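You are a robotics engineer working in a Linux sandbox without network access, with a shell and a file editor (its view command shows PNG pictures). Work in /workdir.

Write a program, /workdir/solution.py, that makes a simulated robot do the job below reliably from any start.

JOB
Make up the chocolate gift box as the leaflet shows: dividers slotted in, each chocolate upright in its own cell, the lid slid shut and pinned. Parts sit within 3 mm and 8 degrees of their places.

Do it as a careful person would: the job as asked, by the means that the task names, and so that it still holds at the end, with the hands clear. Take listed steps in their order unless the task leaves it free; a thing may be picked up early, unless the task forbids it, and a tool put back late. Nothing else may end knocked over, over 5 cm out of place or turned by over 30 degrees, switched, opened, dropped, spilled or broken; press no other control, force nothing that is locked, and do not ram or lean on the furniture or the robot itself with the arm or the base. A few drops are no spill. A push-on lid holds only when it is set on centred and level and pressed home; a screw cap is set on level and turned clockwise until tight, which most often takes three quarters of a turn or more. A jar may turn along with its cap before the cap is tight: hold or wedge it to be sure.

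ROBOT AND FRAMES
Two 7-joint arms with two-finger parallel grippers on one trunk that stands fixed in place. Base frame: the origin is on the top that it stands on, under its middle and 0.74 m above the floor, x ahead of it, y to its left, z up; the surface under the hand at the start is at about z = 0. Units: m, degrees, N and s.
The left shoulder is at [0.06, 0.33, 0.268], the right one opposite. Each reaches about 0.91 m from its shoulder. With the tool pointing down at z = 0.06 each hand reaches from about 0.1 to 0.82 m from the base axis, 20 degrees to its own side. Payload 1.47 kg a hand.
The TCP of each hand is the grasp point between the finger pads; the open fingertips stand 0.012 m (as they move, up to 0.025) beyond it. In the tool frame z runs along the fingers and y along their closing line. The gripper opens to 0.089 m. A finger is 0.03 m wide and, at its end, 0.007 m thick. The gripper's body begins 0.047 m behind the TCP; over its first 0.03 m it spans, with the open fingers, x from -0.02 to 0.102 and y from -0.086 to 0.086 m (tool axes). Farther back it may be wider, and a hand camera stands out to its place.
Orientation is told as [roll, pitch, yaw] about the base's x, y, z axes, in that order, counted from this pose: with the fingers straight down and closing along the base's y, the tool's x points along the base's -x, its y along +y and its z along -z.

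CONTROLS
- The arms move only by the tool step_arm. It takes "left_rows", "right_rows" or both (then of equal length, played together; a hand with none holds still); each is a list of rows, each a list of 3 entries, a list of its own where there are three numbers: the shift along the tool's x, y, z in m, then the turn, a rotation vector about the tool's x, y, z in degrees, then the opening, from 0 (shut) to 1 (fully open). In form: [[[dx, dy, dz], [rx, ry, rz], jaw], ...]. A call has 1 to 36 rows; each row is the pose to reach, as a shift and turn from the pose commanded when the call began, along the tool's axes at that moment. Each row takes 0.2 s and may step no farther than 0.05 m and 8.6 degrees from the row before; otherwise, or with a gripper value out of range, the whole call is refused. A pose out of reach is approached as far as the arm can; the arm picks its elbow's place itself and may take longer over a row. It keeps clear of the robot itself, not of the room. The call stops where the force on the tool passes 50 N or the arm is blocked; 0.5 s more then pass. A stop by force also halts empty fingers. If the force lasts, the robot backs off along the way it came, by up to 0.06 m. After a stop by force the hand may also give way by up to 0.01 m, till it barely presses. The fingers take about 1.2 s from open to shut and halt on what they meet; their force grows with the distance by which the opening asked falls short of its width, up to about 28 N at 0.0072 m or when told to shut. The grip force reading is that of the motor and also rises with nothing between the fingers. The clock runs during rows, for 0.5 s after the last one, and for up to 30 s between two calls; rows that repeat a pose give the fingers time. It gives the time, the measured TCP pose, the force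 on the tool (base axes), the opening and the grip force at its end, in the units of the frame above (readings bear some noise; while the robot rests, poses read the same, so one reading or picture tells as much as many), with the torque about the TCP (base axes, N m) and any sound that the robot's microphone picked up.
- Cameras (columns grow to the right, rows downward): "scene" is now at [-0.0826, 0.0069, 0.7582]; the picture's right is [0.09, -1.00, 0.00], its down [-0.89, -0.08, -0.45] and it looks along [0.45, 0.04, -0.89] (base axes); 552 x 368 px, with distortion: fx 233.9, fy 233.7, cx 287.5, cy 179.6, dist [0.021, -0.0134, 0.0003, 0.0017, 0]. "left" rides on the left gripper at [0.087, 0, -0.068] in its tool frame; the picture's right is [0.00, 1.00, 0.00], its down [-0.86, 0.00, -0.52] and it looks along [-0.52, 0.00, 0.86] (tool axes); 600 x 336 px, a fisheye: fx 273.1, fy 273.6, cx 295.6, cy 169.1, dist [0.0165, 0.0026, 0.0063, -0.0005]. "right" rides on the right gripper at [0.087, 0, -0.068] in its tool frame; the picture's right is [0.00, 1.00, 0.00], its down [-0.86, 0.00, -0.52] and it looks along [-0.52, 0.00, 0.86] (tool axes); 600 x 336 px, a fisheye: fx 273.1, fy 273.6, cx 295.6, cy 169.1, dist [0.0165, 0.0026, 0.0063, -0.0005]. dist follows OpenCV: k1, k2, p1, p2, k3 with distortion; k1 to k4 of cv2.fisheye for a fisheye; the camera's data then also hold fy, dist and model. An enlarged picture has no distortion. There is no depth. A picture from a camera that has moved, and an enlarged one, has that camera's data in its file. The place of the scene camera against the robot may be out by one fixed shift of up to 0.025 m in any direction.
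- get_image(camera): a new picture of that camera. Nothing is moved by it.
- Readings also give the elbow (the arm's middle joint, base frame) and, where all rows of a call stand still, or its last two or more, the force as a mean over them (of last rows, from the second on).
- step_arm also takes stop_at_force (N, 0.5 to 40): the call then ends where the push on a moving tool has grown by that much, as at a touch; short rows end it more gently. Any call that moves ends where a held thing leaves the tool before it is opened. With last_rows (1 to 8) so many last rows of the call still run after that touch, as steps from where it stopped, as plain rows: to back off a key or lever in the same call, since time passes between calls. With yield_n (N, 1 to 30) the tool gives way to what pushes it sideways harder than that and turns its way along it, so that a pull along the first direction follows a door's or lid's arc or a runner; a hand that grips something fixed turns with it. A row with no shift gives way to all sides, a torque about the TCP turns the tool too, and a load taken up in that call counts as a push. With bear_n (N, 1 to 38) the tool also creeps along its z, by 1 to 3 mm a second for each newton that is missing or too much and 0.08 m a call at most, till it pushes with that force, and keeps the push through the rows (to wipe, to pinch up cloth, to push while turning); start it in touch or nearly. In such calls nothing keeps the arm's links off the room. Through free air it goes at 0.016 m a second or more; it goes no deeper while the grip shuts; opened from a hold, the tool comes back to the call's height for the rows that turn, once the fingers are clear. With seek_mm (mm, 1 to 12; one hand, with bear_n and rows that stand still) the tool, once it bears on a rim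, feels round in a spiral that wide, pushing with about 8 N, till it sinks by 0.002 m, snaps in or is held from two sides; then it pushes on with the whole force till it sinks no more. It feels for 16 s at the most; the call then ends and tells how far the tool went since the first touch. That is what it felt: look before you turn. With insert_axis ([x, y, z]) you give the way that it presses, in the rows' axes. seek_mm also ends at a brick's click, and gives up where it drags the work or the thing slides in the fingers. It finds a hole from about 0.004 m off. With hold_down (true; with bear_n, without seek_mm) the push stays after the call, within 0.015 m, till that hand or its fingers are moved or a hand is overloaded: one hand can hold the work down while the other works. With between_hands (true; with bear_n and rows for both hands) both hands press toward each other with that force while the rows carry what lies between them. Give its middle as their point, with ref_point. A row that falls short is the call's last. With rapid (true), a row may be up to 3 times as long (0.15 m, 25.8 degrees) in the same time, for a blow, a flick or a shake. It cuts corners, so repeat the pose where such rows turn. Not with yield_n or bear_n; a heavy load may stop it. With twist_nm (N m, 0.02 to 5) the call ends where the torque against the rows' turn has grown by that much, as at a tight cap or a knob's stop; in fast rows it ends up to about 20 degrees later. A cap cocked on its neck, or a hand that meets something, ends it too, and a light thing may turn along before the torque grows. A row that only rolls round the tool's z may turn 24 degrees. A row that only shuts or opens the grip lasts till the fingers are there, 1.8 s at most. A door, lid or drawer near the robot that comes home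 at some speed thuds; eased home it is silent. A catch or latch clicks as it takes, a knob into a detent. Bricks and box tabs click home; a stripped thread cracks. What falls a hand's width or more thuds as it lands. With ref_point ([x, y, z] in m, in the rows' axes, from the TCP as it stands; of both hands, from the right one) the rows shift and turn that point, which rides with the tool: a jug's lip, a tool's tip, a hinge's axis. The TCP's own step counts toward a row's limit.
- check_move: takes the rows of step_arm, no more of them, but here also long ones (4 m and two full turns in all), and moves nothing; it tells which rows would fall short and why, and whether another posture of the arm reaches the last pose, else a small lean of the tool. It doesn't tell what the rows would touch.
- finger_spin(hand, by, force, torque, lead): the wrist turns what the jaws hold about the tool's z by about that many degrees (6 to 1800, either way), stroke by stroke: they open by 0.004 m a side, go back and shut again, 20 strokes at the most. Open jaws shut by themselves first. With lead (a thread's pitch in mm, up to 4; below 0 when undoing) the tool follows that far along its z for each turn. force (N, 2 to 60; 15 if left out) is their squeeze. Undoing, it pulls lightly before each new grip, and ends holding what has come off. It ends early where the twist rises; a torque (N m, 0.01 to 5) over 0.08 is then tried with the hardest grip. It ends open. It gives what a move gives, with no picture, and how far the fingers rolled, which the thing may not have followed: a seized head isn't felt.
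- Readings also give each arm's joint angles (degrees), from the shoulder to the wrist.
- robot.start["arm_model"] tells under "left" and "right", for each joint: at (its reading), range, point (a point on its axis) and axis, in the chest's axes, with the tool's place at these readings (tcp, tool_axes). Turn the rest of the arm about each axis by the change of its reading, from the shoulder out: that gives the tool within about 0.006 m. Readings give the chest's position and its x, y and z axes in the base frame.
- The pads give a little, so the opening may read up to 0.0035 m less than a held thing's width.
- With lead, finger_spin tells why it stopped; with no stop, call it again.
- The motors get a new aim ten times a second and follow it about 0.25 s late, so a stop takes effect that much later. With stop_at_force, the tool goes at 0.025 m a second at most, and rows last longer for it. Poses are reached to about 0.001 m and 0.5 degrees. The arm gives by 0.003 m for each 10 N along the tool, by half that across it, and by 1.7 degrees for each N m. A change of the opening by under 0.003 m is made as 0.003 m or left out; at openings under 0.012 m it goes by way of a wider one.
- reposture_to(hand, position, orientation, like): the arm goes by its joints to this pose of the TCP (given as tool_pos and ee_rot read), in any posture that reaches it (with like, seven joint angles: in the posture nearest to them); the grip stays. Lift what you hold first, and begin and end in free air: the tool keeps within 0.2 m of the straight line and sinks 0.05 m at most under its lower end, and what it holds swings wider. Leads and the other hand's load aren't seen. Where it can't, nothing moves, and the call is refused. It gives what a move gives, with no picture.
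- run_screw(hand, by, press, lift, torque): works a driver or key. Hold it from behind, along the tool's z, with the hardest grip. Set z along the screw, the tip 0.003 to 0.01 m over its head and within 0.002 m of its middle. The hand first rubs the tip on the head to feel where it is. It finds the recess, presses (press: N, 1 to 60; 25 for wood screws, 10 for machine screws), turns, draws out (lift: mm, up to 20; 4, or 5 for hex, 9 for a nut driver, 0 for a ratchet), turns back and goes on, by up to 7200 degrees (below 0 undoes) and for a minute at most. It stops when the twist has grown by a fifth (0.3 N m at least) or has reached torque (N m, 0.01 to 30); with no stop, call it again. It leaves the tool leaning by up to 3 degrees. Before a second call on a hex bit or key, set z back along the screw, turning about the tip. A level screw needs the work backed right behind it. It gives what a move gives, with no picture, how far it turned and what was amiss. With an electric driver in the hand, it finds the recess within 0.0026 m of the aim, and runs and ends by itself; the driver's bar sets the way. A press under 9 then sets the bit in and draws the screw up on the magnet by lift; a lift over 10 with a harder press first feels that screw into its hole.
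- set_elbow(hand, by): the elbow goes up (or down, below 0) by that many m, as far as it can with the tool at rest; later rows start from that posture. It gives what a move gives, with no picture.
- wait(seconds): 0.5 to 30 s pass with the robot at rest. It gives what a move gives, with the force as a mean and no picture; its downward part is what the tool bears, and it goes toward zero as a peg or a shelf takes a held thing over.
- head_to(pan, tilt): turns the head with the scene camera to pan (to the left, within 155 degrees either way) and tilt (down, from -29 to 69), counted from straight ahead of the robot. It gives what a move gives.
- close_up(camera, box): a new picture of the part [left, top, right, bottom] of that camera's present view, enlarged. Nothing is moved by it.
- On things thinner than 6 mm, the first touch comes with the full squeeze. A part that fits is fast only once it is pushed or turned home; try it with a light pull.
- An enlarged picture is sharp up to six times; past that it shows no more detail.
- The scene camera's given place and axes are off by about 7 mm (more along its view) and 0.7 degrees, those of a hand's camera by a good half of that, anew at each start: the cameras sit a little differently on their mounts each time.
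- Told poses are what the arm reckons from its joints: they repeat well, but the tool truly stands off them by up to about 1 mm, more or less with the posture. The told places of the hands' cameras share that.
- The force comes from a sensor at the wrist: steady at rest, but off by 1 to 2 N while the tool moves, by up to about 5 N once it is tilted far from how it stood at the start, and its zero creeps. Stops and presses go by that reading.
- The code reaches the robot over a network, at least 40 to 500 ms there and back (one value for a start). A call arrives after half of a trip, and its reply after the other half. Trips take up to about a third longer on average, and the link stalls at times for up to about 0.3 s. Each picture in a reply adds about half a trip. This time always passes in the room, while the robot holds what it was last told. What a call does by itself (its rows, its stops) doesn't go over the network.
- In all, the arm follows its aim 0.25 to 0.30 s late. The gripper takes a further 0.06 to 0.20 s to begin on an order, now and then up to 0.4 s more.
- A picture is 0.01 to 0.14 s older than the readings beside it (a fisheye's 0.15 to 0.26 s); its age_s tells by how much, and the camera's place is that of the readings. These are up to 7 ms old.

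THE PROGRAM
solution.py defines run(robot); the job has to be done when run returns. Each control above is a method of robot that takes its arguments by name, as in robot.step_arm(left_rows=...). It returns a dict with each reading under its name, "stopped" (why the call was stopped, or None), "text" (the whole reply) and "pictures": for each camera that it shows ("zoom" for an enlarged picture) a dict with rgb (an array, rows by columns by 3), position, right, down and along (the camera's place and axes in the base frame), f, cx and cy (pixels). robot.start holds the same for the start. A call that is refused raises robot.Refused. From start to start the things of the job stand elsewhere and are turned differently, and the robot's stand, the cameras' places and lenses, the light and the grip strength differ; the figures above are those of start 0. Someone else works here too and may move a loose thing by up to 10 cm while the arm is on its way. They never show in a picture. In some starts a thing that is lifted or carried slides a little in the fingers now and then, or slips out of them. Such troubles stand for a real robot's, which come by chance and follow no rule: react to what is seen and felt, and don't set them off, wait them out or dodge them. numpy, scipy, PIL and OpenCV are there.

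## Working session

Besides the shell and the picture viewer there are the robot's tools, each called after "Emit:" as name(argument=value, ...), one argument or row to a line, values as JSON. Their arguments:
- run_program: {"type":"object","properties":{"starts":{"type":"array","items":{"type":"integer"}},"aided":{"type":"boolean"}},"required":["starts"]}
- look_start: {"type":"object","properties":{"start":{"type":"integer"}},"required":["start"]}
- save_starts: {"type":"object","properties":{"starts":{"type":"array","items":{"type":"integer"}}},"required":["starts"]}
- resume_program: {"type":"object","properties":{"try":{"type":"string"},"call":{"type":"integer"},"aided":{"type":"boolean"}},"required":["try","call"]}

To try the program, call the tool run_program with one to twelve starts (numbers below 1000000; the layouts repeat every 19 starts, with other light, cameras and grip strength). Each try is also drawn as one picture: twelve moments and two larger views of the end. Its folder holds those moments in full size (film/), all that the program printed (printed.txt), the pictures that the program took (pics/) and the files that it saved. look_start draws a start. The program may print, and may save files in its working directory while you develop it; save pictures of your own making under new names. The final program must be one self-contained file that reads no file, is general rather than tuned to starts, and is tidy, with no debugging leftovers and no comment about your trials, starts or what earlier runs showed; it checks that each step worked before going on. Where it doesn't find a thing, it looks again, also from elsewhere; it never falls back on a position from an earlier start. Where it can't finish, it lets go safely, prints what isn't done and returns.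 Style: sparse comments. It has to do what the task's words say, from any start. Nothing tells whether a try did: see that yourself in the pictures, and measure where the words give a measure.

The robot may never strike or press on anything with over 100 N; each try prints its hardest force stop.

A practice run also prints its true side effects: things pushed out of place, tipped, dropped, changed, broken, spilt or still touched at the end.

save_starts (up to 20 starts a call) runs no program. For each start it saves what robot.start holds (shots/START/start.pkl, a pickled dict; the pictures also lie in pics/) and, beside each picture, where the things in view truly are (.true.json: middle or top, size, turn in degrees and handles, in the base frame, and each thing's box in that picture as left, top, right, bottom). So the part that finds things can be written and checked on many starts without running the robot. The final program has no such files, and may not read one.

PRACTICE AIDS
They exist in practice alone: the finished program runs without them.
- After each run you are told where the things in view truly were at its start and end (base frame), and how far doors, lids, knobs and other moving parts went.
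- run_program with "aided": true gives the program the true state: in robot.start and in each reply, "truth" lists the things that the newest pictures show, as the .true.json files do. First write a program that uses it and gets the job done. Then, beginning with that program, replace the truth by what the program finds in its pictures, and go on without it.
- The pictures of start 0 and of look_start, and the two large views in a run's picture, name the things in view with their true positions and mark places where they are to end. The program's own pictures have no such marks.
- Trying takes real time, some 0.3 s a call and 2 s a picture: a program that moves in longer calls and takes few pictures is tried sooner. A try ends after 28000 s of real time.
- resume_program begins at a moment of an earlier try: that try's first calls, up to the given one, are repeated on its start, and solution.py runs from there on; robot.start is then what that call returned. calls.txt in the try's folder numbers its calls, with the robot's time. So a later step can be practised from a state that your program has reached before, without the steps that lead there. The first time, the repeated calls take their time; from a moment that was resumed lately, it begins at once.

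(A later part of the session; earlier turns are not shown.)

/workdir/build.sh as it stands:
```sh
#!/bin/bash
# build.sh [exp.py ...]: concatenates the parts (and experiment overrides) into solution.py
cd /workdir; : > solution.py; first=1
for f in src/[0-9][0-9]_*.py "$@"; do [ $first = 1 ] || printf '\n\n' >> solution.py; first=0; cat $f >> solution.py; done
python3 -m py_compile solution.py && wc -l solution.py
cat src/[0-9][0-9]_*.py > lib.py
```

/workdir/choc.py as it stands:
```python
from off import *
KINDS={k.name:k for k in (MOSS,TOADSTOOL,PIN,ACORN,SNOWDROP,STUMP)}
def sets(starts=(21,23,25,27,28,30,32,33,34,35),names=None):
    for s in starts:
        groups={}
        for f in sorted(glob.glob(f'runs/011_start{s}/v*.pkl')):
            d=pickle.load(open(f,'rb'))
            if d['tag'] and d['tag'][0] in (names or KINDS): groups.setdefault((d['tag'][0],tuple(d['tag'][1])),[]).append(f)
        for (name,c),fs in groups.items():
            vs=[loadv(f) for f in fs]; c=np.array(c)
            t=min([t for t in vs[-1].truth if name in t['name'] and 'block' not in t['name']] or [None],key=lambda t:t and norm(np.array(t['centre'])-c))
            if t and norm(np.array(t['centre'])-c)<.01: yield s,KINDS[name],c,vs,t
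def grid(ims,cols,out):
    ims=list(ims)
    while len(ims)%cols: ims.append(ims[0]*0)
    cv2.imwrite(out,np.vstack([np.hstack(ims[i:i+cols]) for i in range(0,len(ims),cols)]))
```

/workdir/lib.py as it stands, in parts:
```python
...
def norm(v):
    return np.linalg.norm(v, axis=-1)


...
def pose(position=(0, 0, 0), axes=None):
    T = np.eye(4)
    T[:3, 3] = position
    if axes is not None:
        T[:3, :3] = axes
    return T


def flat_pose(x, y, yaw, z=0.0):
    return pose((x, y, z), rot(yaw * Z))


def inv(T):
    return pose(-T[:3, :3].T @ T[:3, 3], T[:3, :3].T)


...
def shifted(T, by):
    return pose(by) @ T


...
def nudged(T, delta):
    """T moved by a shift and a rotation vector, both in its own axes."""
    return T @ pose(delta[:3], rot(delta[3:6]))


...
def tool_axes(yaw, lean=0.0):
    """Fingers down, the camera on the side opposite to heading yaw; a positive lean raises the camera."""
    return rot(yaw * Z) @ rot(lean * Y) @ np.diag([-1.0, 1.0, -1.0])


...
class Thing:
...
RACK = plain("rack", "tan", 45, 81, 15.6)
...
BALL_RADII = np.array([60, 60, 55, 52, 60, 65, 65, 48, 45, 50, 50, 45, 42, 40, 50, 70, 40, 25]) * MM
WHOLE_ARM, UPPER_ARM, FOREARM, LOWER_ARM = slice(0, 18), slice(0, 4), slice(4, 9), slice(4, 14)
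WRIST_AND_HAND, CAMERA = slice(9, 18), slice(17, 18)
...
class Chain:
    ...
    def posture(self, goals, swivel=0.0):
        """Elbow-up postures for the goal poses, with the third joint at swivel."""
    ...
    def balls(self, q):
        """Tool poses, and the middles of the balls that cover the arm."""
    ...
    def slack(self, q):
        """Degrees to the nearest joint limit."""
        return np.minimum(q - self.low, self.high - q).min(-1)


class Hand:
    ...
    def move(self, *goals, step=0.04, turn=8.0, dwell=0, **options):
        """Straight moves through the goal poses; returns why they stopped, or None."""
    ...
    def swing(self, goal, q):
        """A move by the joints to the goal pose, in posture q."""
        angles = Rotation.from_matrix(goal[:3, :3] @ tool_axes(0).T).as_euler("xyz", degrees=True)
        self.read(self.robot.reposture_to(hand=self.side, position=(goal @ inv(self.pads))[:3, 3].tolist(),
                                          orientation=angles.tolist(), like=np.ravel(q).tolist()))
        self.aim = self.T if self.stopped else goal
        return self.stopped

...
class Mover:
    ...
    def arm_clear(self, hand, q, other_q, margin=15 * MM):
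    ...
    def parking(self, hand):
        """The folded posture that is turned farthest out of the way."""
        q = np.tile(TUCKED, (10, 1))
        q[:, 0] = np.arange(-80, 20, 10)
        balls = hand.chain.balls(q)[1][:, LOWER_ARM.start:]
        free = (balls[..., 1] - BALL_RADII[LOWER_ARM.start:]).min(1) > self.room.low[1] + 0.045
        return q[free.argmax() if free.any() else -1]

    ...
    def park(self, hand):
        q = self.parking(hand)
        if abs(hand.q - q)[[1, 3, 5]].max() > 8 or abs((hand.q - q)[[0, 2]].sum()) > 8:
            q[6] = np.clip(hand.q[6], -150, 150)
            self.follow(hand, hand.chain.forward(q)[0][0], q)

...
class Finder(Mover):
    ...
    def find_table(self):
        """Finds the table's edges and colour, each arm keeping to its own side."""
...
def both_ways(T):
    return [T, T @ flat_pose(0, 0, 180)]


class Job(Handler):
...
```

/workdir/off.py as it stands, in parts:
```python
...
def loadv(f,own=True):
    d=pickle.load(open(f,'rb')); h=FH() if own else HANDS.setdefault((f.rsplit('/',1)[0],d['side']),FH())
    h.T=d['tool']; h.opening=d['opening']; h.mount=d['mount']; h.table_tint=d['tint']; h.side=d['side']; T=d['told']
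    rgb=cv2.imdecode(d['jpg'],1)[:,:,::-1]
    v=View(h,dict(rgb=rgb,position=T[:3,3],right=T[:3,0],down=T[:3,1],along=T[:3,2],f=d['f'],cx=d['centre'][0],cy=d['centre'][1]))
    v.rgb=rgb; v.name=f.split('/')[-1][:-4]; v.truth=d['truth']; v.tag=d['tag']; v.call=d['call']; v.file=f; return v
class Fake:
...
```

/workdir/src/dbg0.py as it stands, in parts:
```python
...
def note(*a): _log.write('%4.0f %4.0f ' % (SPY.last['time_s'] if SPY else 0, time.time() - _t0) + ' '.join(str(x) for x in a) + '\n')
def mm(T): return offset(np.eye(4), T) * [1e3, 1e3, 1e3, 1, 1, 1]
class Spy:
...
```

Emit:
run_program(
  starts=[23,35,0,28],
  aided=true,
)

```text
start 23: the program ran to its end; ended at 136 s after 72 calls; force stops 0; side effects: none; picture: runs/012_start23/film.png
truly, at the start (base frame, m): wooden chocolate box middle [0.185, -0.104, 0.023], turned -88.0 degrees; long divider middle [0.116, -0.513, 0.019], turned -103.0 degrees; long divider middle [0.157, -0.522, 0.019], turned -103.0 degrees; short divider middle [0.198, -0.532, 0.019], turned -103.0 degrees; short divider middle [0.239, -0.541, 0.019], turned -103.0 degrees; moss chocolate middle [0.257, 0.198, 0.013], turned 136.0 degrees; toadstool chocolate middle [0.06, -0.08, 0.014], turned -132.0 degrees; stump chocolate middle [0.305, -0.023, 0.012], turned -11.0 degrees; snowdrop chocolate middle [0.32, 0.05, 0.011], turned -46.0 degrees; acorn chocolate middle [0.077, 0.046, 0.013], turned -85.0 degrees; moss chocolate middle [0.206, 0.153, 0.025], turned 111.0 degrees; toadstool chocolate middle [0.082, 0.095, 0.013], turned -83.0 degrees; stump chocolate middle [0.116, 0.237, 0.012], turned 151.0 degrees; snowdrop chocolate middle [0.068, -0.204, 0.014], turned 30.0 degrees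; sliding lid middle [0.228, -0.306, 0.009], turned -89.0 degrees; toadstool lock pin middle [0.016, 0.189, 0.006], turned -143.0 degrees
truly, at the end (base frame, m): wooden chocolate box middle [0.185, -0.104, 0.023], turned -88.0 degrees; long divider middle [0.116, -0.513, 0.019], turned -103.0 degrees; long divider middle [0.157, -0.522, 0.019], turned -103.0 degrees; short divider middle [0.198, -0.532, 0.019], turned -103.0 degrees; short divider middle [0.239, -0.541, 0.019], turned -103.0 degrees; moss chocolate middle [0.257, 0.198, 0.013], turned 136.0 degrees; toadstool chocolate middle [0.06, -0.08, 0.014], turned -132.0 degrees; stump chocolate middle [0.305, -0.023, 0.012], turned -11.0 degrees; snowdrop chocolate middle [0.32, 0.05, 0.011], turned -46.0 degrees; acorn chocolate middle [0.077, 0.046, 0.013], turned -85.0 degrees; moss chocolate middle [0.206, 0.153, 0.025], turned 111.0 degrees; toadstool chocolate middle [0.082, 0.095, 0.013], turned -83.0 degrees; stump chocolate middle [0.116, 0.237, 0.012], turned 151.0 degrees; snowdrop chocolate middle [0.068, -0.204, 0.014], turned 30.0 degrees; sliding lid middle [0.228, -0.306, 0.009], turned -89.0 degrees; toadstool lock pin middle [0.016, 0.189, 0.006], turned -143.0 degrees

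start 35: the program ran to its end; ended at 127 s after 74 calls; force stops 0; side effects: none; picture: runs/012_start35/film.png
truly, at the start (base frame, m): wooden chocolate box middle [0.345, -0.033, 0.023], turned -87.0 degrees; long divider middle [0.242, -0.447, 0.019], turned -79.0 degrees; long divider middle [0.283, -0.439, 0.019], turned -79.0 degrees; short divider middle [0.324, -0.432, 0.019], turned -79.0 degrees; short divider middle [0.366, -0.424, 0.019], turned -79.0 degrees; moss chocolate middle [0.463, 0.121, 0.013], turned 37.0 degrees; toadstool chocolate middle [0.172, 0.201, 0.014], turned 157.0 degrees; stump chocolate middle [0.427, 0.316, 0.012], turned -62.0 degrees; snowdrop chocolate middle [0.255, 0.07, 0.011], turned 169.0 degrees; acorn chocolate middle [0.463, -0.11, 0.015], turned -71.0 degrees; moss chocolate middle [0.21, 0.03, 0.013], turned 119.0 degrees; toadstool chocolate middle [0.232, 0.308, 0.013], turned -123.0 degrees; stump chocolate middle [0.5, 0.259, 0.012], turned -68.0 degrees; snowdrop chocolate middle [0.392, 0.213, 0.011], turned 48.0 degrees; sliding lid middle [0.271, -0.234, 0.009], turned -89.0 degrees; toadstool lock pin middle [0.246, 0.347, 0.006], turned 42.0 degrees
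truly, at the end (base frame, m): wooden chocolate box middle [0.345, -0.033, 0.023], turned -87.0 degrees; long divider middle [0.242, -0.447, 0.019], turned -79.0 degrees; long divider middle [0.283, -0.439, 0.019], turned -79.0 degrees; short divider middle [0.324, -0.432, 0.019], turned -79.0 degrees; short divider middle [0.366, -0.424, 0.019], turned -79.0 degrees; moss chocolate middle [0.463, 0.121, 0.013], turned 37.0 degrees; toadstool chocolate middle [0.172, 0.201, 0.014], turned 157.0 degrees; stump chocolate middle [0.427, 0.316, 0.012], turned -62.0 degrees; snowdrop chocolate middle [0.255, 0.07, 0.011], turned 169.0 degrees; acorn chocolate middle [0.463, -0.11, 0.015], turned -71.0 degrees; moss chocolate middle [0.21, 0.03, 0.013], turned 119.0 degrees; toadstool chocolate middle [0.232, 0.308, 0.013], turned -123.0 degrees; stump chocolate middle [0.5, 0.259, 0.012], turned -68.0 degrees; snowdrop chocolate middle [0.392, 0.213, 0.011], turned 48.0 degrees; sliding lid middle [0.271, -0.234, 0.009], turned -89.0 degrees; toadstool lock pin middle [0.246, 0.347, 0.006], turned 42.0 degrees

start 0: the program ran to its end; ended at 131 s after 71 calls; force stops 0; side effects: none; picture: runs/012_start0/film.png
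truly, at the start (base frame, m): wooden chocolate box middle [0.369, 0.066, 0.023], turned -88.0 degrees; long divider middle [0.277, -0.309, 0.019], turned -112.0 degrees; long divider middle [0.315, -0.325, 0.019], turned -112.0 degrees; short divider middle [0.354, -0.341, 0.019], turned -112.0 degrees; short divider middle [0.393, -0.357, 0.019], turned -112.0 degrees; moss chocolate middle [0.476, 0.228, 0.013], turned -78.0 degrees; toadstool chocolate middle [0.429, 0.286, 0.026], turned -76.0 degrees; stump chocolate middle [0.292, 0.454, 0.012], turned 117.0 degrees; snowdrop chocolate middle [0.225, 0.079, 0.014], turned -142.0 degrees; acorn chocolate middle [0.408, 0.434, 0.015], turned 129.0 degrees; moss chocolate middle [0.368, 0.498, 0.013], turned -100.0 degrees; toadstool chocolate middle [0.257, 0.186, 0.014], turned -157.0 degrees; stump chocolate middle [0.185, 0.134, 0.012], turned -9.0 degrees; snowdrop chocolate middle [0.212, -0.068, 0.014], turned 24.0 degrees; sliding lid middle [0.338, -0.13, 0.009], turned -96.0 degrees; toadstool lock pin middle [0.114, 0.201, 0.006], turned 9.0 degrees
truly, at the end (base frame, m): wooden chocolate box middle [0.369, 0.066, 0.023], turned -88.0 degrees; long divider middle [0.277, -0.309, 0.019], turned -112.0 degrees; long divider middle [0.315, -0.325, 0.019], turned -112.0 degrees; short divider middle [0.354, -0.341, 0.019], turned -112.0 degrees; short divider middle [0.393, -0.357, 0.019], turned -112.0 degrees; moss chocolate middle [0.476, 0.228, 0.013], turned -78.0 degrees; toadstool chocolate middle [0.429, 0.286, 0.026], turned -76.0 degrees; stump chocolate middle [0.292, 0.454, 0.012], turned 117.0 degrees; snowdrop chocolate middle [0.225, 0.079, 0.014], turned -142.0 degrees; acorn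 chocolate middle [0.408, 0.434, 0.015], turned 129.0 degrees; moss chocolate middle [0.368, 0.498, 0.013], turned -100.0 degrees; toadstool chocolate middle [0.257, 0.186, 0.014], turned -157.0 degrees; stump chocolate middle [0.185, 0.134, 0.012], turned -9.0 degrees; snowdrop chocolate middle [0.212, -0.068, 0.014], turned 24.0 degrees; sliding lid middle [0.338, -0.13, 0.009], turned -96.0 degrees; toadstool lock pin middle [0.114, 0.201, 0.006], turned 9.0 degrees

start 28: the program ran to its end; ended at 551 s after 358 calls; force stops 0; side effects: none; picture: runs/012_start28/film.png
truly, at the start (base frame, m): wooden chocolate box middle [0.348, -0.026, 0.023], turned -90.0 degrees; long divider middle [0.336, -0.401, 0.019], turned -116.0 degrees; long divider middle [0.374, -0.42, 0.019], turned -116.0 degrees; short divider middle [0.412, -0.438, 0.019], turned -116.0 degrees; short divider middle [0.45, -0.456, 0.019], turned -116.0 degrees; moss chocolate middle [0.455, 0.181, 0.015], turned 31.0 degrees; toadstool chocolate middle [0.324, 0.421, 0.014], turned -104.0 degrees; stump chocolate middle [0.237, -0.075, 0.012], turned -138.0 degrees; snowdrop chocolate middle [0.461, -0.064, 0.014], turned 101.0 degrees; acorn chocolate middle [0.214, 0.278, 0.015], turned -27.0 degrees; moss chocolate middle [0.331, 0.094, 0.025], turned 115.0 degrees; toadstool chocolate middle [0.412, 0.344, 0.014], turned -83.0 degrees; stump chocolate middle [0.461, -0.137, 0.012], turned -59.0 degrees; snowdrop chocolate middle [0.204, -0.011, 0.014], turned 75.0 degrees; sliding lid middle [0.298, -0.222, 0.009], turned 24.0 degrees; toadstool lock pin middle [0.163, 0.231, 0.006], turned -173.0 degrees
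truly, at the end (base frame, m): wooden chocolate box middle [0.341, -0.028, 0.023], turned -90.0 degrees; long divider middle [0.363, -0.028, 0.015], turned -90.0 degrees; long divider middle [0.319, -0.028, 0.015], turned -90.0 degrees; short divider middle [0.341, -0.051, 0.029], turned 0.0 degrees; short divider middle [0.341, -0.004, 0.015], turned 0.0 degrees; moss chocolate middle [0.455, 0.181, 0.015], turned 31.0 degrees; toadstool chocolate middle [0.324, 0.421, 0.014], turned -104.0 degrees; stump chocolate middle [0.237, -0.075, 0.012], turned -138.0 degrees; snowdrop chocolate middle [0.461, -0.064, 0.014], turned 101.0 degrees; acorn chocolate middle [0.214, 0.278, 0.015], turned -27.0 degrees; moss chocolate middle [0.331, 0.094, 0.025], turned 115.0 degrees; toadstool chocolate middle [0.412, 0.344, 0.014], turned -83.0 degrees; stump chocolate middle [0.461, -0.137, 0.012], turned -59.0 degrees; snowdrop chocolate middle [0.204, -0.011, 0.014], turned 75.0 degrees; sliding lid middle [0.298, -0.222, 0.009], turned 24.0 degrees; toadstool lock pin middle [0.163, 0.231, 0.006], turned -173.0 degrees
```

```bash
cd /workdir && for s in 23 35 0; do grep -E "pads|slot|refit|SETB|cal " runs/012_start$s/log.txt|cut -c10-; done; grep pads runs/012_start28/log.txt; sed -n '/refit rack/,$p' runs/012_start28/log.txt | grep -v "refit [lsb]" | cut -c1-5,10-130 | head -75
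```

```text
 cal left [-1.03 -3.07 -0.16 -0.15 -0.17  0.36] [ 186.16 -104.24    0.54    0.02   -0.16  -87.74] 0.79
 pads left [-0.54  0.06 -0.17  0.    0.    0.  ] 1.0 0.0451
 cal right [ 1.57 -0.77  0.66 -0.14 -0.63  0.8 ] [ 185.48 -104.8    -2.29    0.04    0.01  -88.78] 0.64
 pads right [0.08 0.19 0.09 0.   0.   0.  ] 0.64 0.0451
 refit rack [-0.34 -0.72 -2.26 -0.1   0.02  0.29] 0.94
 slot -0.063 134.5
 slot 0.063 143.5
 SETBACK the right hand finds no free way
 cal left [-2.25 -1.64 -0.57 -0.11  0.    0.21] [344.45 -32.67   0.79  -0.06   0.15 -87.39] 0.85
 pads left [-0.53  0.49 -0.16  0.    0.    0.  ] 0.8 0.0447
 cal right [-1.28  0.23 -8.62  0.07 -0.18  0.51] [344.1  -31.7    0.82   0.07   0.22 -87.79] 0.69
 pads right [-0.11  0.56 -0.01  0.    0.    0.  ] 0.68 0.0452
 refit rack [-0.02  0.05  0.94 -0.06 -0.03 -0.17] 0.93
 slot -0.063 135.0
 slot 0.063 143.5
 SETBACK the right hand finds no free way
 cal left [ 1.95 -0.89 -1.34 -0.35 -0.03 -0.07] [369.62  66.41   0.86   0.06   0.01 -87.92] 0.84
 pads left [-0.4   0.59 -0.02  0.    0.    0.  ] 1.0 0.0448
 cal right [ 0.15  1.09  4.86  0.12  0.08 -0.08] [368.62  66.7   -0.46   0.03   0.1  -88.01] 0.87
 pads right [0.07 0.19 0.3  0.   0.   0.  ] 0.62 0.0448
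 refit rack [ 0.26 -0.1  -0.32 -0.03  0.01  0.5 ] 0.93
 slot -0.063 134.5
 slot 0.063 143.5
 SETBACK the right hand finds no free way
  89   73 pads left [-0.45  0.57 -0.19  0.    0.    0.  ] 0.69 0.0455
 139  107 pads right [-0.34 -0.38 -0.01  0.    0.    0.  ] 0.92 0.0452
 151  refit rack [ 0.21 -0.49 -0.14 -0.04 -0.03 -0.12] 0.93
 151  slot -0.063 134.5
 151  slot 0.063 143.5
 165  grasp long divider 0.0026 25.0 [ 0.   0.  -0.1]
 172    load [-0.08 -0.1  24.24  0.03 -0.29  0.16] rel [-0.33 -0.25 65.    0.15 -0.45 -0.11]
 179    settle 4 [ 0.25 -0.2   0.31  0.05  0.15  0.11]
 179    load [-0.28  0.53 24.25  0.08 -0.32  0.17] rel [ 0.04  0.16 44.02 -0.1   0.11 -0.12]
 186    settle 4 [-0.13  0.07 -0.73  0.2   0.01  0.12]
 186    load [ 0.    0.11 24.4   0.09 -0.1   0.15] rel [ 0.3  -0.42 44.5  -0.2   0.25 -0.09]
 192    stop step_arm 94 stopped in row 16 (right hand): the force on the tool changed by as much as was asked; the commanded 
 192  down [ 0.46  0.01  0.03 -0.2  -0.01 -0.02] [-0.2 -0.1  0.1] [0.01 0.   0.02]
 192    load [-1.1   0.05 26.8   0.11  1.37  0.13] rel [ 1.17  0.03 -2.88 -0.22  1.76  0.05]
 202  refit rack [-0.04  0.26 -0.26 -0.04 -0.03 -0.24] 0.93
 202  slot -0.063 134.5
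 202  slot 0.063 86.5
 202  slot -0.021 135.0
 202  slot 0.021 143.5
 216  grasp long divider 0.0026 24.6 [-0.4  0.   0. ]
 222    load [-0.48  0.31 25.85  0.01  1.42  0.22] rel [ 0.27 -0.06 64.08  0.1   1.37 -0.43]
 229    settle 4 [ 0.54  0.61  0.17  0.1   0.27 -0.07]
 229    load [-0.51  0.21 26.83 -0.01  2.62  0.25] rel [-1.62  0.68 42.85 -0.07  1.45  0.04]
 236    settle 4 [ 0.03 -0.6  -0.14 -0.04 -0.15 -0.04]
 236    load [-0.11  0.03 27.07 -0.02  2.98  0.24] rel [-2.1  -0.53 43.82  0.02  0.18  0.04]
 239    stop step_arm 125 stopped in row 6 (right hand): the force on the tool changed by as much as was asked; the commanded 
 239  down [-0.11  0.07 31.83  0.04  0.15  0.04] [-0.1  0.1  0.1] [-0.02 -0.01  0.  ]
 239    load [-0.09  0.13 26.73 -0.02  3.39  0.2 ] rel [-1.75 -0.11 31.59  0.05  0.63  0.1 ]
 246    settle 4 [ 0.02 -0.26 -0.49 -0.15  0.13 -0.1 ]
 246    load [ 0.66  0.33 23.5   0.03  4.    0.28] rel [-3.83 -0.05 47.95  0.07  0.72  0.01]
 253    settle 4 [ 0.07 -0.25  0.02 -0.18 -0.08 -0.  ]
 253    load [ 0.66 -0.24 22.99  0.07  4.19  0.29] rel [-3.23 -0.4  44.18  0.15  0.14  0.02]
 256    stop step_arm 139 stopped in row 5 (right hand): the force on the tool changed by as much as was asked; the commanded 
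 256  down [-0.2  -0.06 36.67  0.18 -0.02  0.  ] [-0.2 -0.3  0.1] [ 0.1   0.05 -0.02]
 256    load [ 0.53  0.1  23.    0.08  3.05  0.27] rel [-2.52 -0.38 36.94  0.13 -0.89  0.03]
 263    settle 4 [ 0.2  -0.06 -0.5  -0.23  0.11 -0.02]
 263    load [ 0.89  0.26 22.42  0.09  3.87  0.34] rel [-3.07  0.36 44.56  0.21  0.88 -0.05]
 270    settle 4 [ 0.7   0.36  0.58 -0.31  0.17  0.06]
 270    load [-0.02  0.38 22.82  0.13  2.95  0.28] rel [-2.98  0.44 43.39  0.28 -0.72  0.03]
 273    stop step_arm 153 stopped in row 4 (right hand): the force on the tool changed by as much as was asked; the commanded 
 273  down [-0.79 -0.74 36.4   0.31 -0.17 -0.06] [-0.4  0.7  0.2] [ 0.03 -0.01 -0.02]
 273    load [ 0.54  0.06 22.48  0.13  2.93  0.23] rel [-2.33  0.34 36.43  0.26 -0.73  0.06]
 280    settle 4 [-0.12 -0.35  0.23 -0.06 -0.33 -0.05]
 280    load [ 0.31 -0.03 22.46  0.15  2.97  0.2 ] rel [-2.01 -0.54 43.76  0.04 -0.33  0.08]
 287    settle 4 [ 0.79  0.06  0.45 -0.04 -0.33 -0.08]
 287    load [ 0.29  0.09 22.53  0.17  2.83  0.2 ] rel [-2.84  0.01 43.59  0.03 -0.43  0.08]
 290    stop step_arm 167 stopped in row 5 (right hand): the force on the tool changed by as much as was asked; the commanded 
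 290  down [ 0.01  0.14 35.11  0.04  0.23  0.08] [-0.3 -0.2 -0.3] [ 0.05 -0.04  0.  ]
 290    load [ 0.41 -0.04 20.77  0.16  0.41  0.2 ] rel [-1.29 -0.22 36.85  0.08 -2.76  0.04]
 297    settle 4 [-0.72  0.18 -0.22  0.03  0.34  0.27]
 297    load [ 0.59  0.01 20.2   0.21  2.15  0.21] rel [ 0.4  -0.06 44.81 -0.11  2.07 -0.34]
 304    settle 4 [ 0.61  0.64 -0.27 -0.4   0.17 -0.26]
 304    load [ 0.41 -0.11 21.07  0.22  2.4   0.26] rel [-2.18  0.68 43.13  0.4   0.44  0.27]
 306    stop step_arm 181 stopped in row 5 (right hand): the force on the tool changed by as much as was asked; the commanded 
 306  down [-0.51 -0.47 36.65  0.4  -0.17  0.16] [-0.5  0.1  0.1] [ 0.01 -0.03 -0.01]
 306    load [ 0.56  0.23 20.22  0.25  2.54  0.2 ] rel [-1.9   0.42 36.39  0.3   0.58  0.19]
 318  refit rack [ 0.12 -0.35 -0.3  -0.04 -0.03 -0.23] 0.93
 318  slot -0.063 134.5
 333  grasp short divider 0.0026 24.9 [ 0.  -0.1 -0.1]
 339    load [ 1.12  0.26 24.06  0.05 -0.46  0.14] rel [-1.26  1.22 65.88  0.1  -0.69 -0.15]
 347    settle 4 [ 0.05 -0.26  0.1   0.1  -0.19 -0.35]
 347    load [ 0.96  0.06 23.79  0.1  -0.57  0.14] rel [ 0.26 -0.55 44.16 -0.18 -0.26  0.36]
 354    settle 4 [-0.12  0.6   0.44 -0.12  0.44 -0.26]
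 354    load [ 1.27 -0.26 23.57  0.16 -0.68  0.15] rel [ 0.29  0.51 43.88  0.02  0.3   0.25]
 359    stop step_arm 212 stopped in row 16 (right hand): the force on the tool changed by as much as was asked; the commanded
 359  down [-0.83  0.24  2.84  0.12 -0.34  0.26] [-0.2 -0.4  0.6] [0.04 0.05 0.01]
 359    load [ 2.99 -0.04 23.98  0.19 -0.82  0.18] rel [-2.55 -0.16  2.43  0.05  0.05  0.21]
 366    settle 4 [-0.65 -0.56  0.35 -0.05 -0.15 -0.21]
 366    load [ 0.95  0.06 23.95  0.24 -0.93  0.22] rel [ 1.5  -0.69 43.87  0.   -0.2  -0.3 ]
 373    settle 4 [ 0.59  0.29  0.23 -0.01 -0.21  0.29]
 373    load [ 0.96 -0.04 23.69  0.26 -0.36  0.23] rel [-0.05 -0.07 44.09 -0.05  0.34 -0.29]
 376    stop step_arm 226 stopped in row 5 (right hand): the force on the tool changed by as much as was asked; the commanded 
 376  down [-0.6   0.24 33.67  0.01  0.21 -0.29] [-0.3  0.  -0.3] [ 0.03 -0.01 -0.01]
 376    load [ 1.15 -0.09 23.32  0.29 -1.53  0.16] rel [-0.17 -0.49 34.31 -0.07 -0.84 -0.24]
 383    settle 4 [-0.    0.64 -0.15  0.28 -0.44 -0.16]
 383    load [ 0.69 -0.25 23.43  0.33 -2.07  0.1 ] rel [ 1.61  0.2  43.95 -0.29 -0.96  0.21]
 390    settle 4 [ 0.5  -0.62 -0.68 -0.1   0.05 -0.2 ]
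```

```bash
cd /workdir && cat > tmp/p1.py <<'E'
import sys; sys.path.insert(0,'/workdir')
from choc import *
j=Job(Fake(0)); h=j.right; j.room.things=[Thing(RACK,flat_pose(.33,-.33,-112))]
for xy in ((.277,-.309),(.116,-.513),(.242,-.447)):
  G=flat_pose(*xy,-112,.0188)@both_ways(pose((0,0,.0245),tool_axes(0)))
  for sw in (0,30,-30):
    q,ok=h.chain.posture(G,sw); T,b=h.chain.balls(q)
    print(q[0],ok,h.chain.slack(q),j.arm_clear(h,q,j.parking(j.left)),((norm(b[:,WRIST_AND_HAND,None]-b[:,None,UPPER_ARM])-BALL_RADII[WRIST_AND_HAND,None]-BALL_RADII[UPPER_ARM]).min((1,2))*1e3))
print(h.chain.low,h.chain.high)
ims=[]
for k in (23,24,26,27,31,34,50,52,54,56,57,60): v=loadv(f'runs/012_start28/v{k:03d}.pkl'); ims.append(cv2.resize(v.rgb[:,:,::-1],(370,370),interpolation=cv2.INTER_AREA))
grid(ims,4,'tmp/m1.png')
E
python3 tmp/p1.py
```

```text
[  5.5  -28.41   0.   179.1    0.01  29.32 -62.5 ] [ True  True] [1.9 1.9] [ True  True] [33.77 33.77]
[-14.13 -30.46  30.   178.05  28.44  32.18 -80.29] [ True  True] [2.95 2.95] [False False] [21.75 21.75]
[ 25.14 -30.46 -30.   178.04 -28.42  32.18 -44.7 ] [ True  True] [2.96 2.96] [ True  True] [39.2 39.2]
[ -72.96  -38.33    0.    184.29    0.01   34.05 -140.96] [ True  True] [-3.29 -3.29] [False False] [7.56 7.56]
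[ -88.88  -40.27   30.    183.06   31.95   37.66 -159.38] [ True  True] [-2.06 -2.06] [False False] [-1.56 -1.56]
[ -57.03  -40.27  -30.    183.04  -31.93   37.67 -122.54] [ True  True] [-2.04 -2.04] [False False] [13.75 13.75]
[ -32.74  -28.93    0.    179.41    0.01   29.53 -100.74] [ True  True] [1.59 1.59] [ True  True] [32.18 32.18]
[ -52.17  -30.98   30.    178.35   28.69   32.43 -118.62] [ True  True] [2.65 2.65] [False False] [20.44 20.44]
[-13.3  -30.98 -30.   178.33 -28.67  32.44 -82.86] [ True  True] [2.67 2.67] [ True  True] [37.69 37.69]
[-175. -116. -175.   -3. -175.  -95. -175.] [175. 118. 175. 181. 175. 178. 175.]
```

View /workdir/tmp/m1.png

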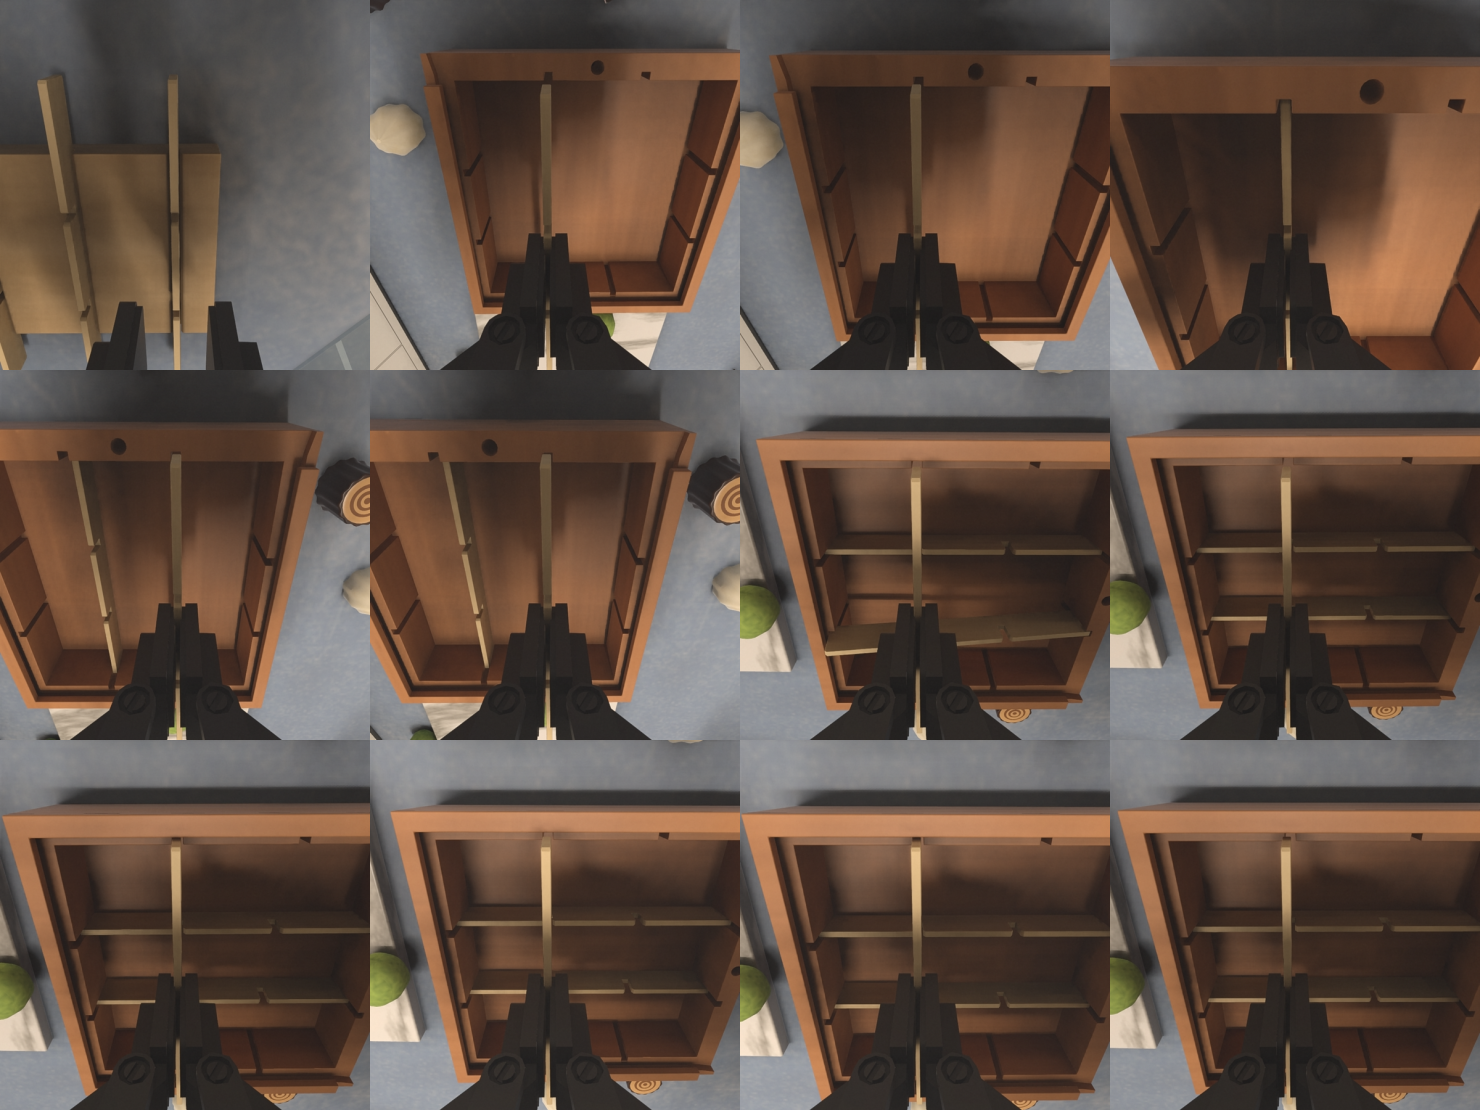

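```bash
cd /workdir && cat > src/e7.py <<'E'
def run(robot):
    job = Job(Spy(robot)); h = job.right
    job.find_table()
    G = pose((0.36, -0.1, 0.12), tool_axes(90)); job.park(job.left)
    h.swing(shifted(G, .15 * Z), h.chain.posture(shifted(G, .15 * Z))[0][0]); h.move(shifted(G, .03 * Z))
    for back, step in (((0, 0, -.02, 0, 0, 0), .04), ((.006, .006, -.025, 2, 2, 2), .04), ((.006, .006, -.025, 2, 2, 2), .005), ((.015, .015, -.03, 5, 5, 5), .04)):
        aim = G; note(back, step)
        for k in range(6):
            h.move(nudged(aim, back)); h.move(shifted(aim, .011 * Z), step=step); a = mm(inv(shifted(aim, .011 * Z)) @ h.T)
            h.move(aim, step=.001, stop_at_force=1.5)
            note(a, mm(inv(aim) @ h.T), h.q[[0,2,4,6]])
    note(robot.check_move(right_rows=[[[0, 0, 0.01], [0, 0, 0], 1]]))
    note(SPY.last['text'])
E
./build.sh src/dbg0.py src/e7.py
```

```text
1333 solution.py
```

Emit:
run_program(
  starts=[28],
  aided=true,
)

```text
start 28: the program ran to its end; ended at 170 s after 86 calls; force stops 0; side effects: none; picture: runs/013_start28/film.png
truly, at the start (base frame, m): wooden chocolate box middle [0.348, -0.026, 0.023], turned -90.0 degrees; long divider middle [0.336, -0.401, 0.019], turned -116.0 degrees; long divider middle [0.374, -0.42, 0.019], turned -116.0 degrees; short divider middle [0.412, -0.438, 0.019], turned -116.0 degrees; short divider middle [0.45, -0.456, 0.019], turned -116.0 degrees; moss chocolate middle [0.455, 0.181, 0.015], turned 31.0 degrees; toadstool chocolate middle [0.324, 0.421, 0.014], turned -104.0 degrees; stump chocolate middle [0.237, -0.075, 0.012], turned -138.0 degrees; snowdrop chocolate middle [0.461, -0.064, 0.014], turned 101.0 degrees; acorn chocolate middle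 [0.214, 0.278, 0.015], turned -27.0 degrees; moss chocolate middle [0.331, 0.094, 0.025], turned 115.0 degrees; toadstool chocolate middle [0.412, 0.344, 0.014], turned -83.0 degrees; stump chocolate middle [0.461, -0.137, 0.012], turned -59.0 degrees; snowdrop chocolate middle [0.204, -0.011, 0.014], turned 75.0 degrees; sliding lid middle [0.298, -0.222, 0.009], turned 24.0 degrees; toadstool lock pin middle [0.163, 0.231, 0.006], turned -173.0 degrees
truly, at the end (base frame, m): wooden chocolate box middle [0.348, -0.026, 0.023], turned -90.0 degrees; long divider middle [0.336, -0.401, 0.019], turned -116.0 degrees; long divider middle [0.374, -0.42, 0.019], turned -116.0 degrees; short divider middle [0.412, -0.438, 0.019], turned -116.0 degrees; short divider middle [0.45, -0.456, 0.019], turned -116.0 degrees; moss chocolate middle [0.455, 0.181, 0.015], turned 31.0 degrees; toadstool chocolate middle [0.324, 0.421, 0.014], turned -104.0 degrees; stump chocolate middle [0.237, -0.075, 0.012], turned -138.0 degrees; snowdrop chocolate middle [0.461, -0.064, 0.014], turned 101.0 degrees; acorn chocolate middle [0.214, 0.278, 0.015], turned -27.0 degrees; moss chocolate middle [0.331, 0.094, 0.025], turned 115.0 degrees; toadstool chocolate middle [0.412, 0.344, 0.014], turned -83.0 degrees; stump chocolate middle [0.461, -0.137, 0.012], turned -59.0 degrees; snowdrop chocolate middle [0.204, -0.011, 0.014], turned 75.0 degrees; sliding lid middle [0.298, -0.222, 0.009], turned 24.0 degrees; toadstool lock pin middle [0.163, 0.231, 0.006], turned -173.0 degrees
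```

```bash
cd /workdir && cut -c10- runs/013_start28/log.txt | head -40
```

```text
 (0, 0, -0.02, 0, 0, 0) 0.04
 [ 0.1  0.2 -0.2 -0.1  0.2 -0.1] [ 0.  -0.1  0.5 -0.1  0.2 -0.1] [ 33.2   4.3   0.8 126.9]
 [-0.2  0.   0.1 -0.1  0.2 -0.1] [ 0.   0.1  0.7 -0.1  0.2 -0.1] [ 33.    4.6   0.8 126.8]
 [-0.5  0.5  0.1 -0.1  0.2 -0.1] [-0.1  0.2  0.7 -0.1  0.2 -0.1] [ 32.6   4.9   0.9 126.8]
 [ 0.3  0.  -0.1 -0.1  0.2 -0.1] [ 0.  -0.1  0.3 -0.1  0.1 -0.1] [ 32.3   5.1   0.9 126.7]
 [ 0.2  0.1 -0.3 -0.2  0.2 -0.1] [-0.2 -0.1  0.  -0.1  0.2 -0.1] [ 32.1   5.4   1.  126.7]
 [-0.4 -0.3 -0.1 -0.1  0.2 -0.1] [-0.4  0.1 -0.5 -0.1  0.1 -0.1] [ 31.8   5.7   1.  126.7]
 (0.006, 0.006, -0.025, 2, 2, 2) 0.04
 [ 0.2 -0.9  0.1 -0.1  0.1 -0.2] [-0.3  0.   0.3 -0.1  0.1 -0.1] [ 35.6   2.    0.3 127.2]
 [ 0.3 -0.4  0.  -0.1  0.1 -0.1] [ 0.2 -0.5 -0.3 -0.1  0.1 -0.1] [ 35.3   2.2   0.4 127.1]
 [-0.4 -0.8  0.1  0.2  0.2  0.1] [ 0.1  0.3  0.1  0.  -0.2  0.2] [ 35.    2.4   0.7 127. ]
 [-0.2 -0.9  0.4  0.1  0.3 -0.2] [ 0.4  0.1  0.2  0.2  0.3 -0.2] [ 34.7   2.9   0.1 127.3]
 [ 0.2 -0.9  0.2  0.2  0.1  0.1] [0.1 0.2 0.2 0.2 0.1 0.1] [ 34.5   3.1   0.3 127.4]
 [0.  0.2 0.  0.1 0.1 0.1] [0.  0.  0.4 0.  0.  0.1] [ 34.2   3.3   0.6 127.2]
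 (0.006, 0.006, -0.025, 2, 2, 2) 0.005
 [ 0.  -0.4  0.5  0.1  0.1 -0.1] [ 0.2 -0.9  0.   0.1  0.1 -0.1] [ 33.9   3.6   0.5 127. ]
 [-0.6 -0.4 -0.2 -0.2 -0.1  0.2] [-0.4  0.2 -0.2 -0.2 -0.1  0.2] [ 33.7   3.7   1.  126.9]
 [ 0.1 -0.9  0.1  0.1  0.   0.2] [-0.2  0.   0.2  0.1  0.   0.2] [ 33.4   4.2   0.7 127.2]
 [-0.2  0.   0.2  0.3  0.1 -0.1] [-0.2  0.   0.5  0.3  0.2 -0.1] [ 33.1   4.5   0.4 127.2]
 [ 0.2 -0.4  0.1  0.   0.1 -0.1] [ 0.2  0.  -0.1  0.   0.1 -0. ] [ 36.4   1.1   0.1 127.4]
 [-0.1 -0.9  0.5  0.   0.   0.1] [0.4 0.1 0.8 0.  0.  0.2] [ 36.1   1.4   0.3 127.4]
 (0.015, 0.015, -0.03, 5, 5, 5) 0.04
 [ 0.   0.  -0.3  0.3  0.2 -0. ] [ 0.3 -0.1  0.3  0.4  0.2  0.1] [ 35.9   1.7  -0.2 127.8]
 [-0.4 -0.4  0.1  0.4  0.1  0.2] [-0.2 -0.1  0.2 -0.1  0.3  0.2] [ 35.7   1.8   0.1 127.7]
 [-0.2 -0.4 -0.2  0.   0.2 -0. ] [ 0.  -0.5  0.4  0.1  0.2  0.1] [ 35.6   1.9   0.1 127.5]
 [ 0.4 -0.5  0.6 -0.1  0.1  0.1] [ 0.3 -0.6  0.3 -0.   0.1  0.1] [ 38.6  -1.2  -0.3 127.8]
 [ 0.1 -0.9  0.2  0.1  0.1  0.1] [-0.4 -0.1 -0.1  0.2  0.1  0.1] [ 38.5  -0.9  -0.4 128. ]
 [ 0.2 -0.4  0.1  0.1  0.1 -0.1] [-0.1  0.3 -0.1  0.2  0.1 -0.1] [ 38.3  -0.7  -0.4 127.8]
 {'stopped': None, 'text': 'every row is in reach', 'every row is in reach': '', 'truth': [{'name': 'wooden chocolate box', 'centre': [0.348, -0.026, 0.023], 'size': [0.16, 0.151, 0.046], 'yaw': -90.0, 'tilt': 0, 'foot_top_z': [0.0, 0.046]}, {'name': 'long divider', 'centre': [0.336, -0.401, 0.019], 'size': [0.144, 0.003, 0.02], 'yaw': -116.0, 'tilt': 0, 'foot_top_z': [0.009, 0.029]}, {'name': 'long divider', 'centre': [0.374, -0.42, 0.019], 'size': [0.144, 0.003, 0.02], 'yaw': -116.0, 'tilt': 0, 'foot_top_z': [0.009, 0.029]}, {'name': 'short divider', 'centre': [0.412, -0.438, 0.019], 'size': [0.135, 0.003, 0.02], 'yaw': -116.0, 'tilt':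 0, 'foot_top_z': [0.009, 0.029]}, {'name': 'short divider', 'centre': [0.45, -0.456, 0.019], 'size': [0.135, 0.003, 0.02], 'yaw': -116.0, 'tilt': 0, 'foot_top_z': [0.009, 0.029]}, {'name': 'moss chocolate', 'centre': [0.455, 0.181, 0.015], 'size': [0.028, 0.028, 0.026], 'yaw': 31.0, 'tilt': 15, 'foot_top_z': [-0.002, 0.033]}, {'name': 'toadstool chocolate', 'centre': [0.324, 0.421, 0.014], 'size': [0.028, 0.028, 0.027], 'yaw': -104.0, 'tilt': 0, 'foot_top_z': [0.0, 0.027]}, {'name': 'stump chocolate', 'centre': [0.237, -0.075, 0.012], 'size': [0.029, 0.029, 0.024], 'yaw': -138.0, 'tilt': 0, 'foot_top_z': [0.0, 0.024]}, {'name': 'snowdrop chocolate', 'centre': [0.461, -0.064, 0.014], 'size': [0.028, 0.028, 0.028], 'yaw': 101.0, 'tilt': 0, 'foot_top_z': [0.0, 0.028]}, {'name': 'acorn chocolate', 'centre': [0.214, 0.278, 0.015], 'size': [0.029, 0.029, 0.029], 'yaw': -27.0, 'tilt': 0, 'foot_top_z': [0.0, 0.029]}, {'name': 'moss chocolate', 'centre': [0.331, 0.094, 0.025], 'size': [0.028, 0.028, 0.026], 'yaw': 115.0, 'tilt': 0, 'foot_top_z': [0.012, 0.038]}, {'name': 'toadstool chocolate', 'centre': [0.412, 0.344, 0.014], 'size': [0.028, 0.028, 0.027], 'yaw': -83.0, 'tilt': 0, 'foot_top_z': [0.0, 0.027]}, {'name': 'stump chocolate', 'centre': [0.461, -0.137, 0.012], 'size': [0.029, 0.029, 0.024], 'yaw': -59.0, 'tilt': 0, 'foot_top_z': [0.0, 0.024]}, {'name': 'snowdrop chocolate', 'centre': [0.204, -0.011, 0.014], 'size': [0.028, 0.028, 0.028], 'yaw': 75.0, 'tilt': 0, 'foot_top_z': [0.0, 0.028]}, {'name': 'sliding lid', 'centre': [0.298, -0.222, 0.009], 'size': [0.156, 0.142, 0.018], 'yaw': 24.0, 'tilt': 0, 'foot_top_z': [0.0, 0.018]}, {'name': 'toadstool lock pin', 'centre': [0.163, 0.231, 0.006], 'size': [0.018, 0.018, 0.048], 'yaw': -173.0, 'tilt': 78, 'foot_top_z': [-0.009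, 0.022]}], 'pictures': {}}
 time_s: 169.4
_pos: [0.1118, 0.6252, 0.326]
ot: [0.0, 0.2, -100.8]
t_force: [0.4, -0.3, 0.2]
nt: [0.05, 0.07, 0.0]
ing: 0.0888
p_force: 0.0
t angles: [-77.4, -35.3, -1.9, 132.3, -1.1, 82.8, 0.3]
w: [0.0309, 0.207, 0.5369]
l_pos: [0.3597, -0.0999, 0.1201]
rot: [-0.2, 0.1, 90.1]
```

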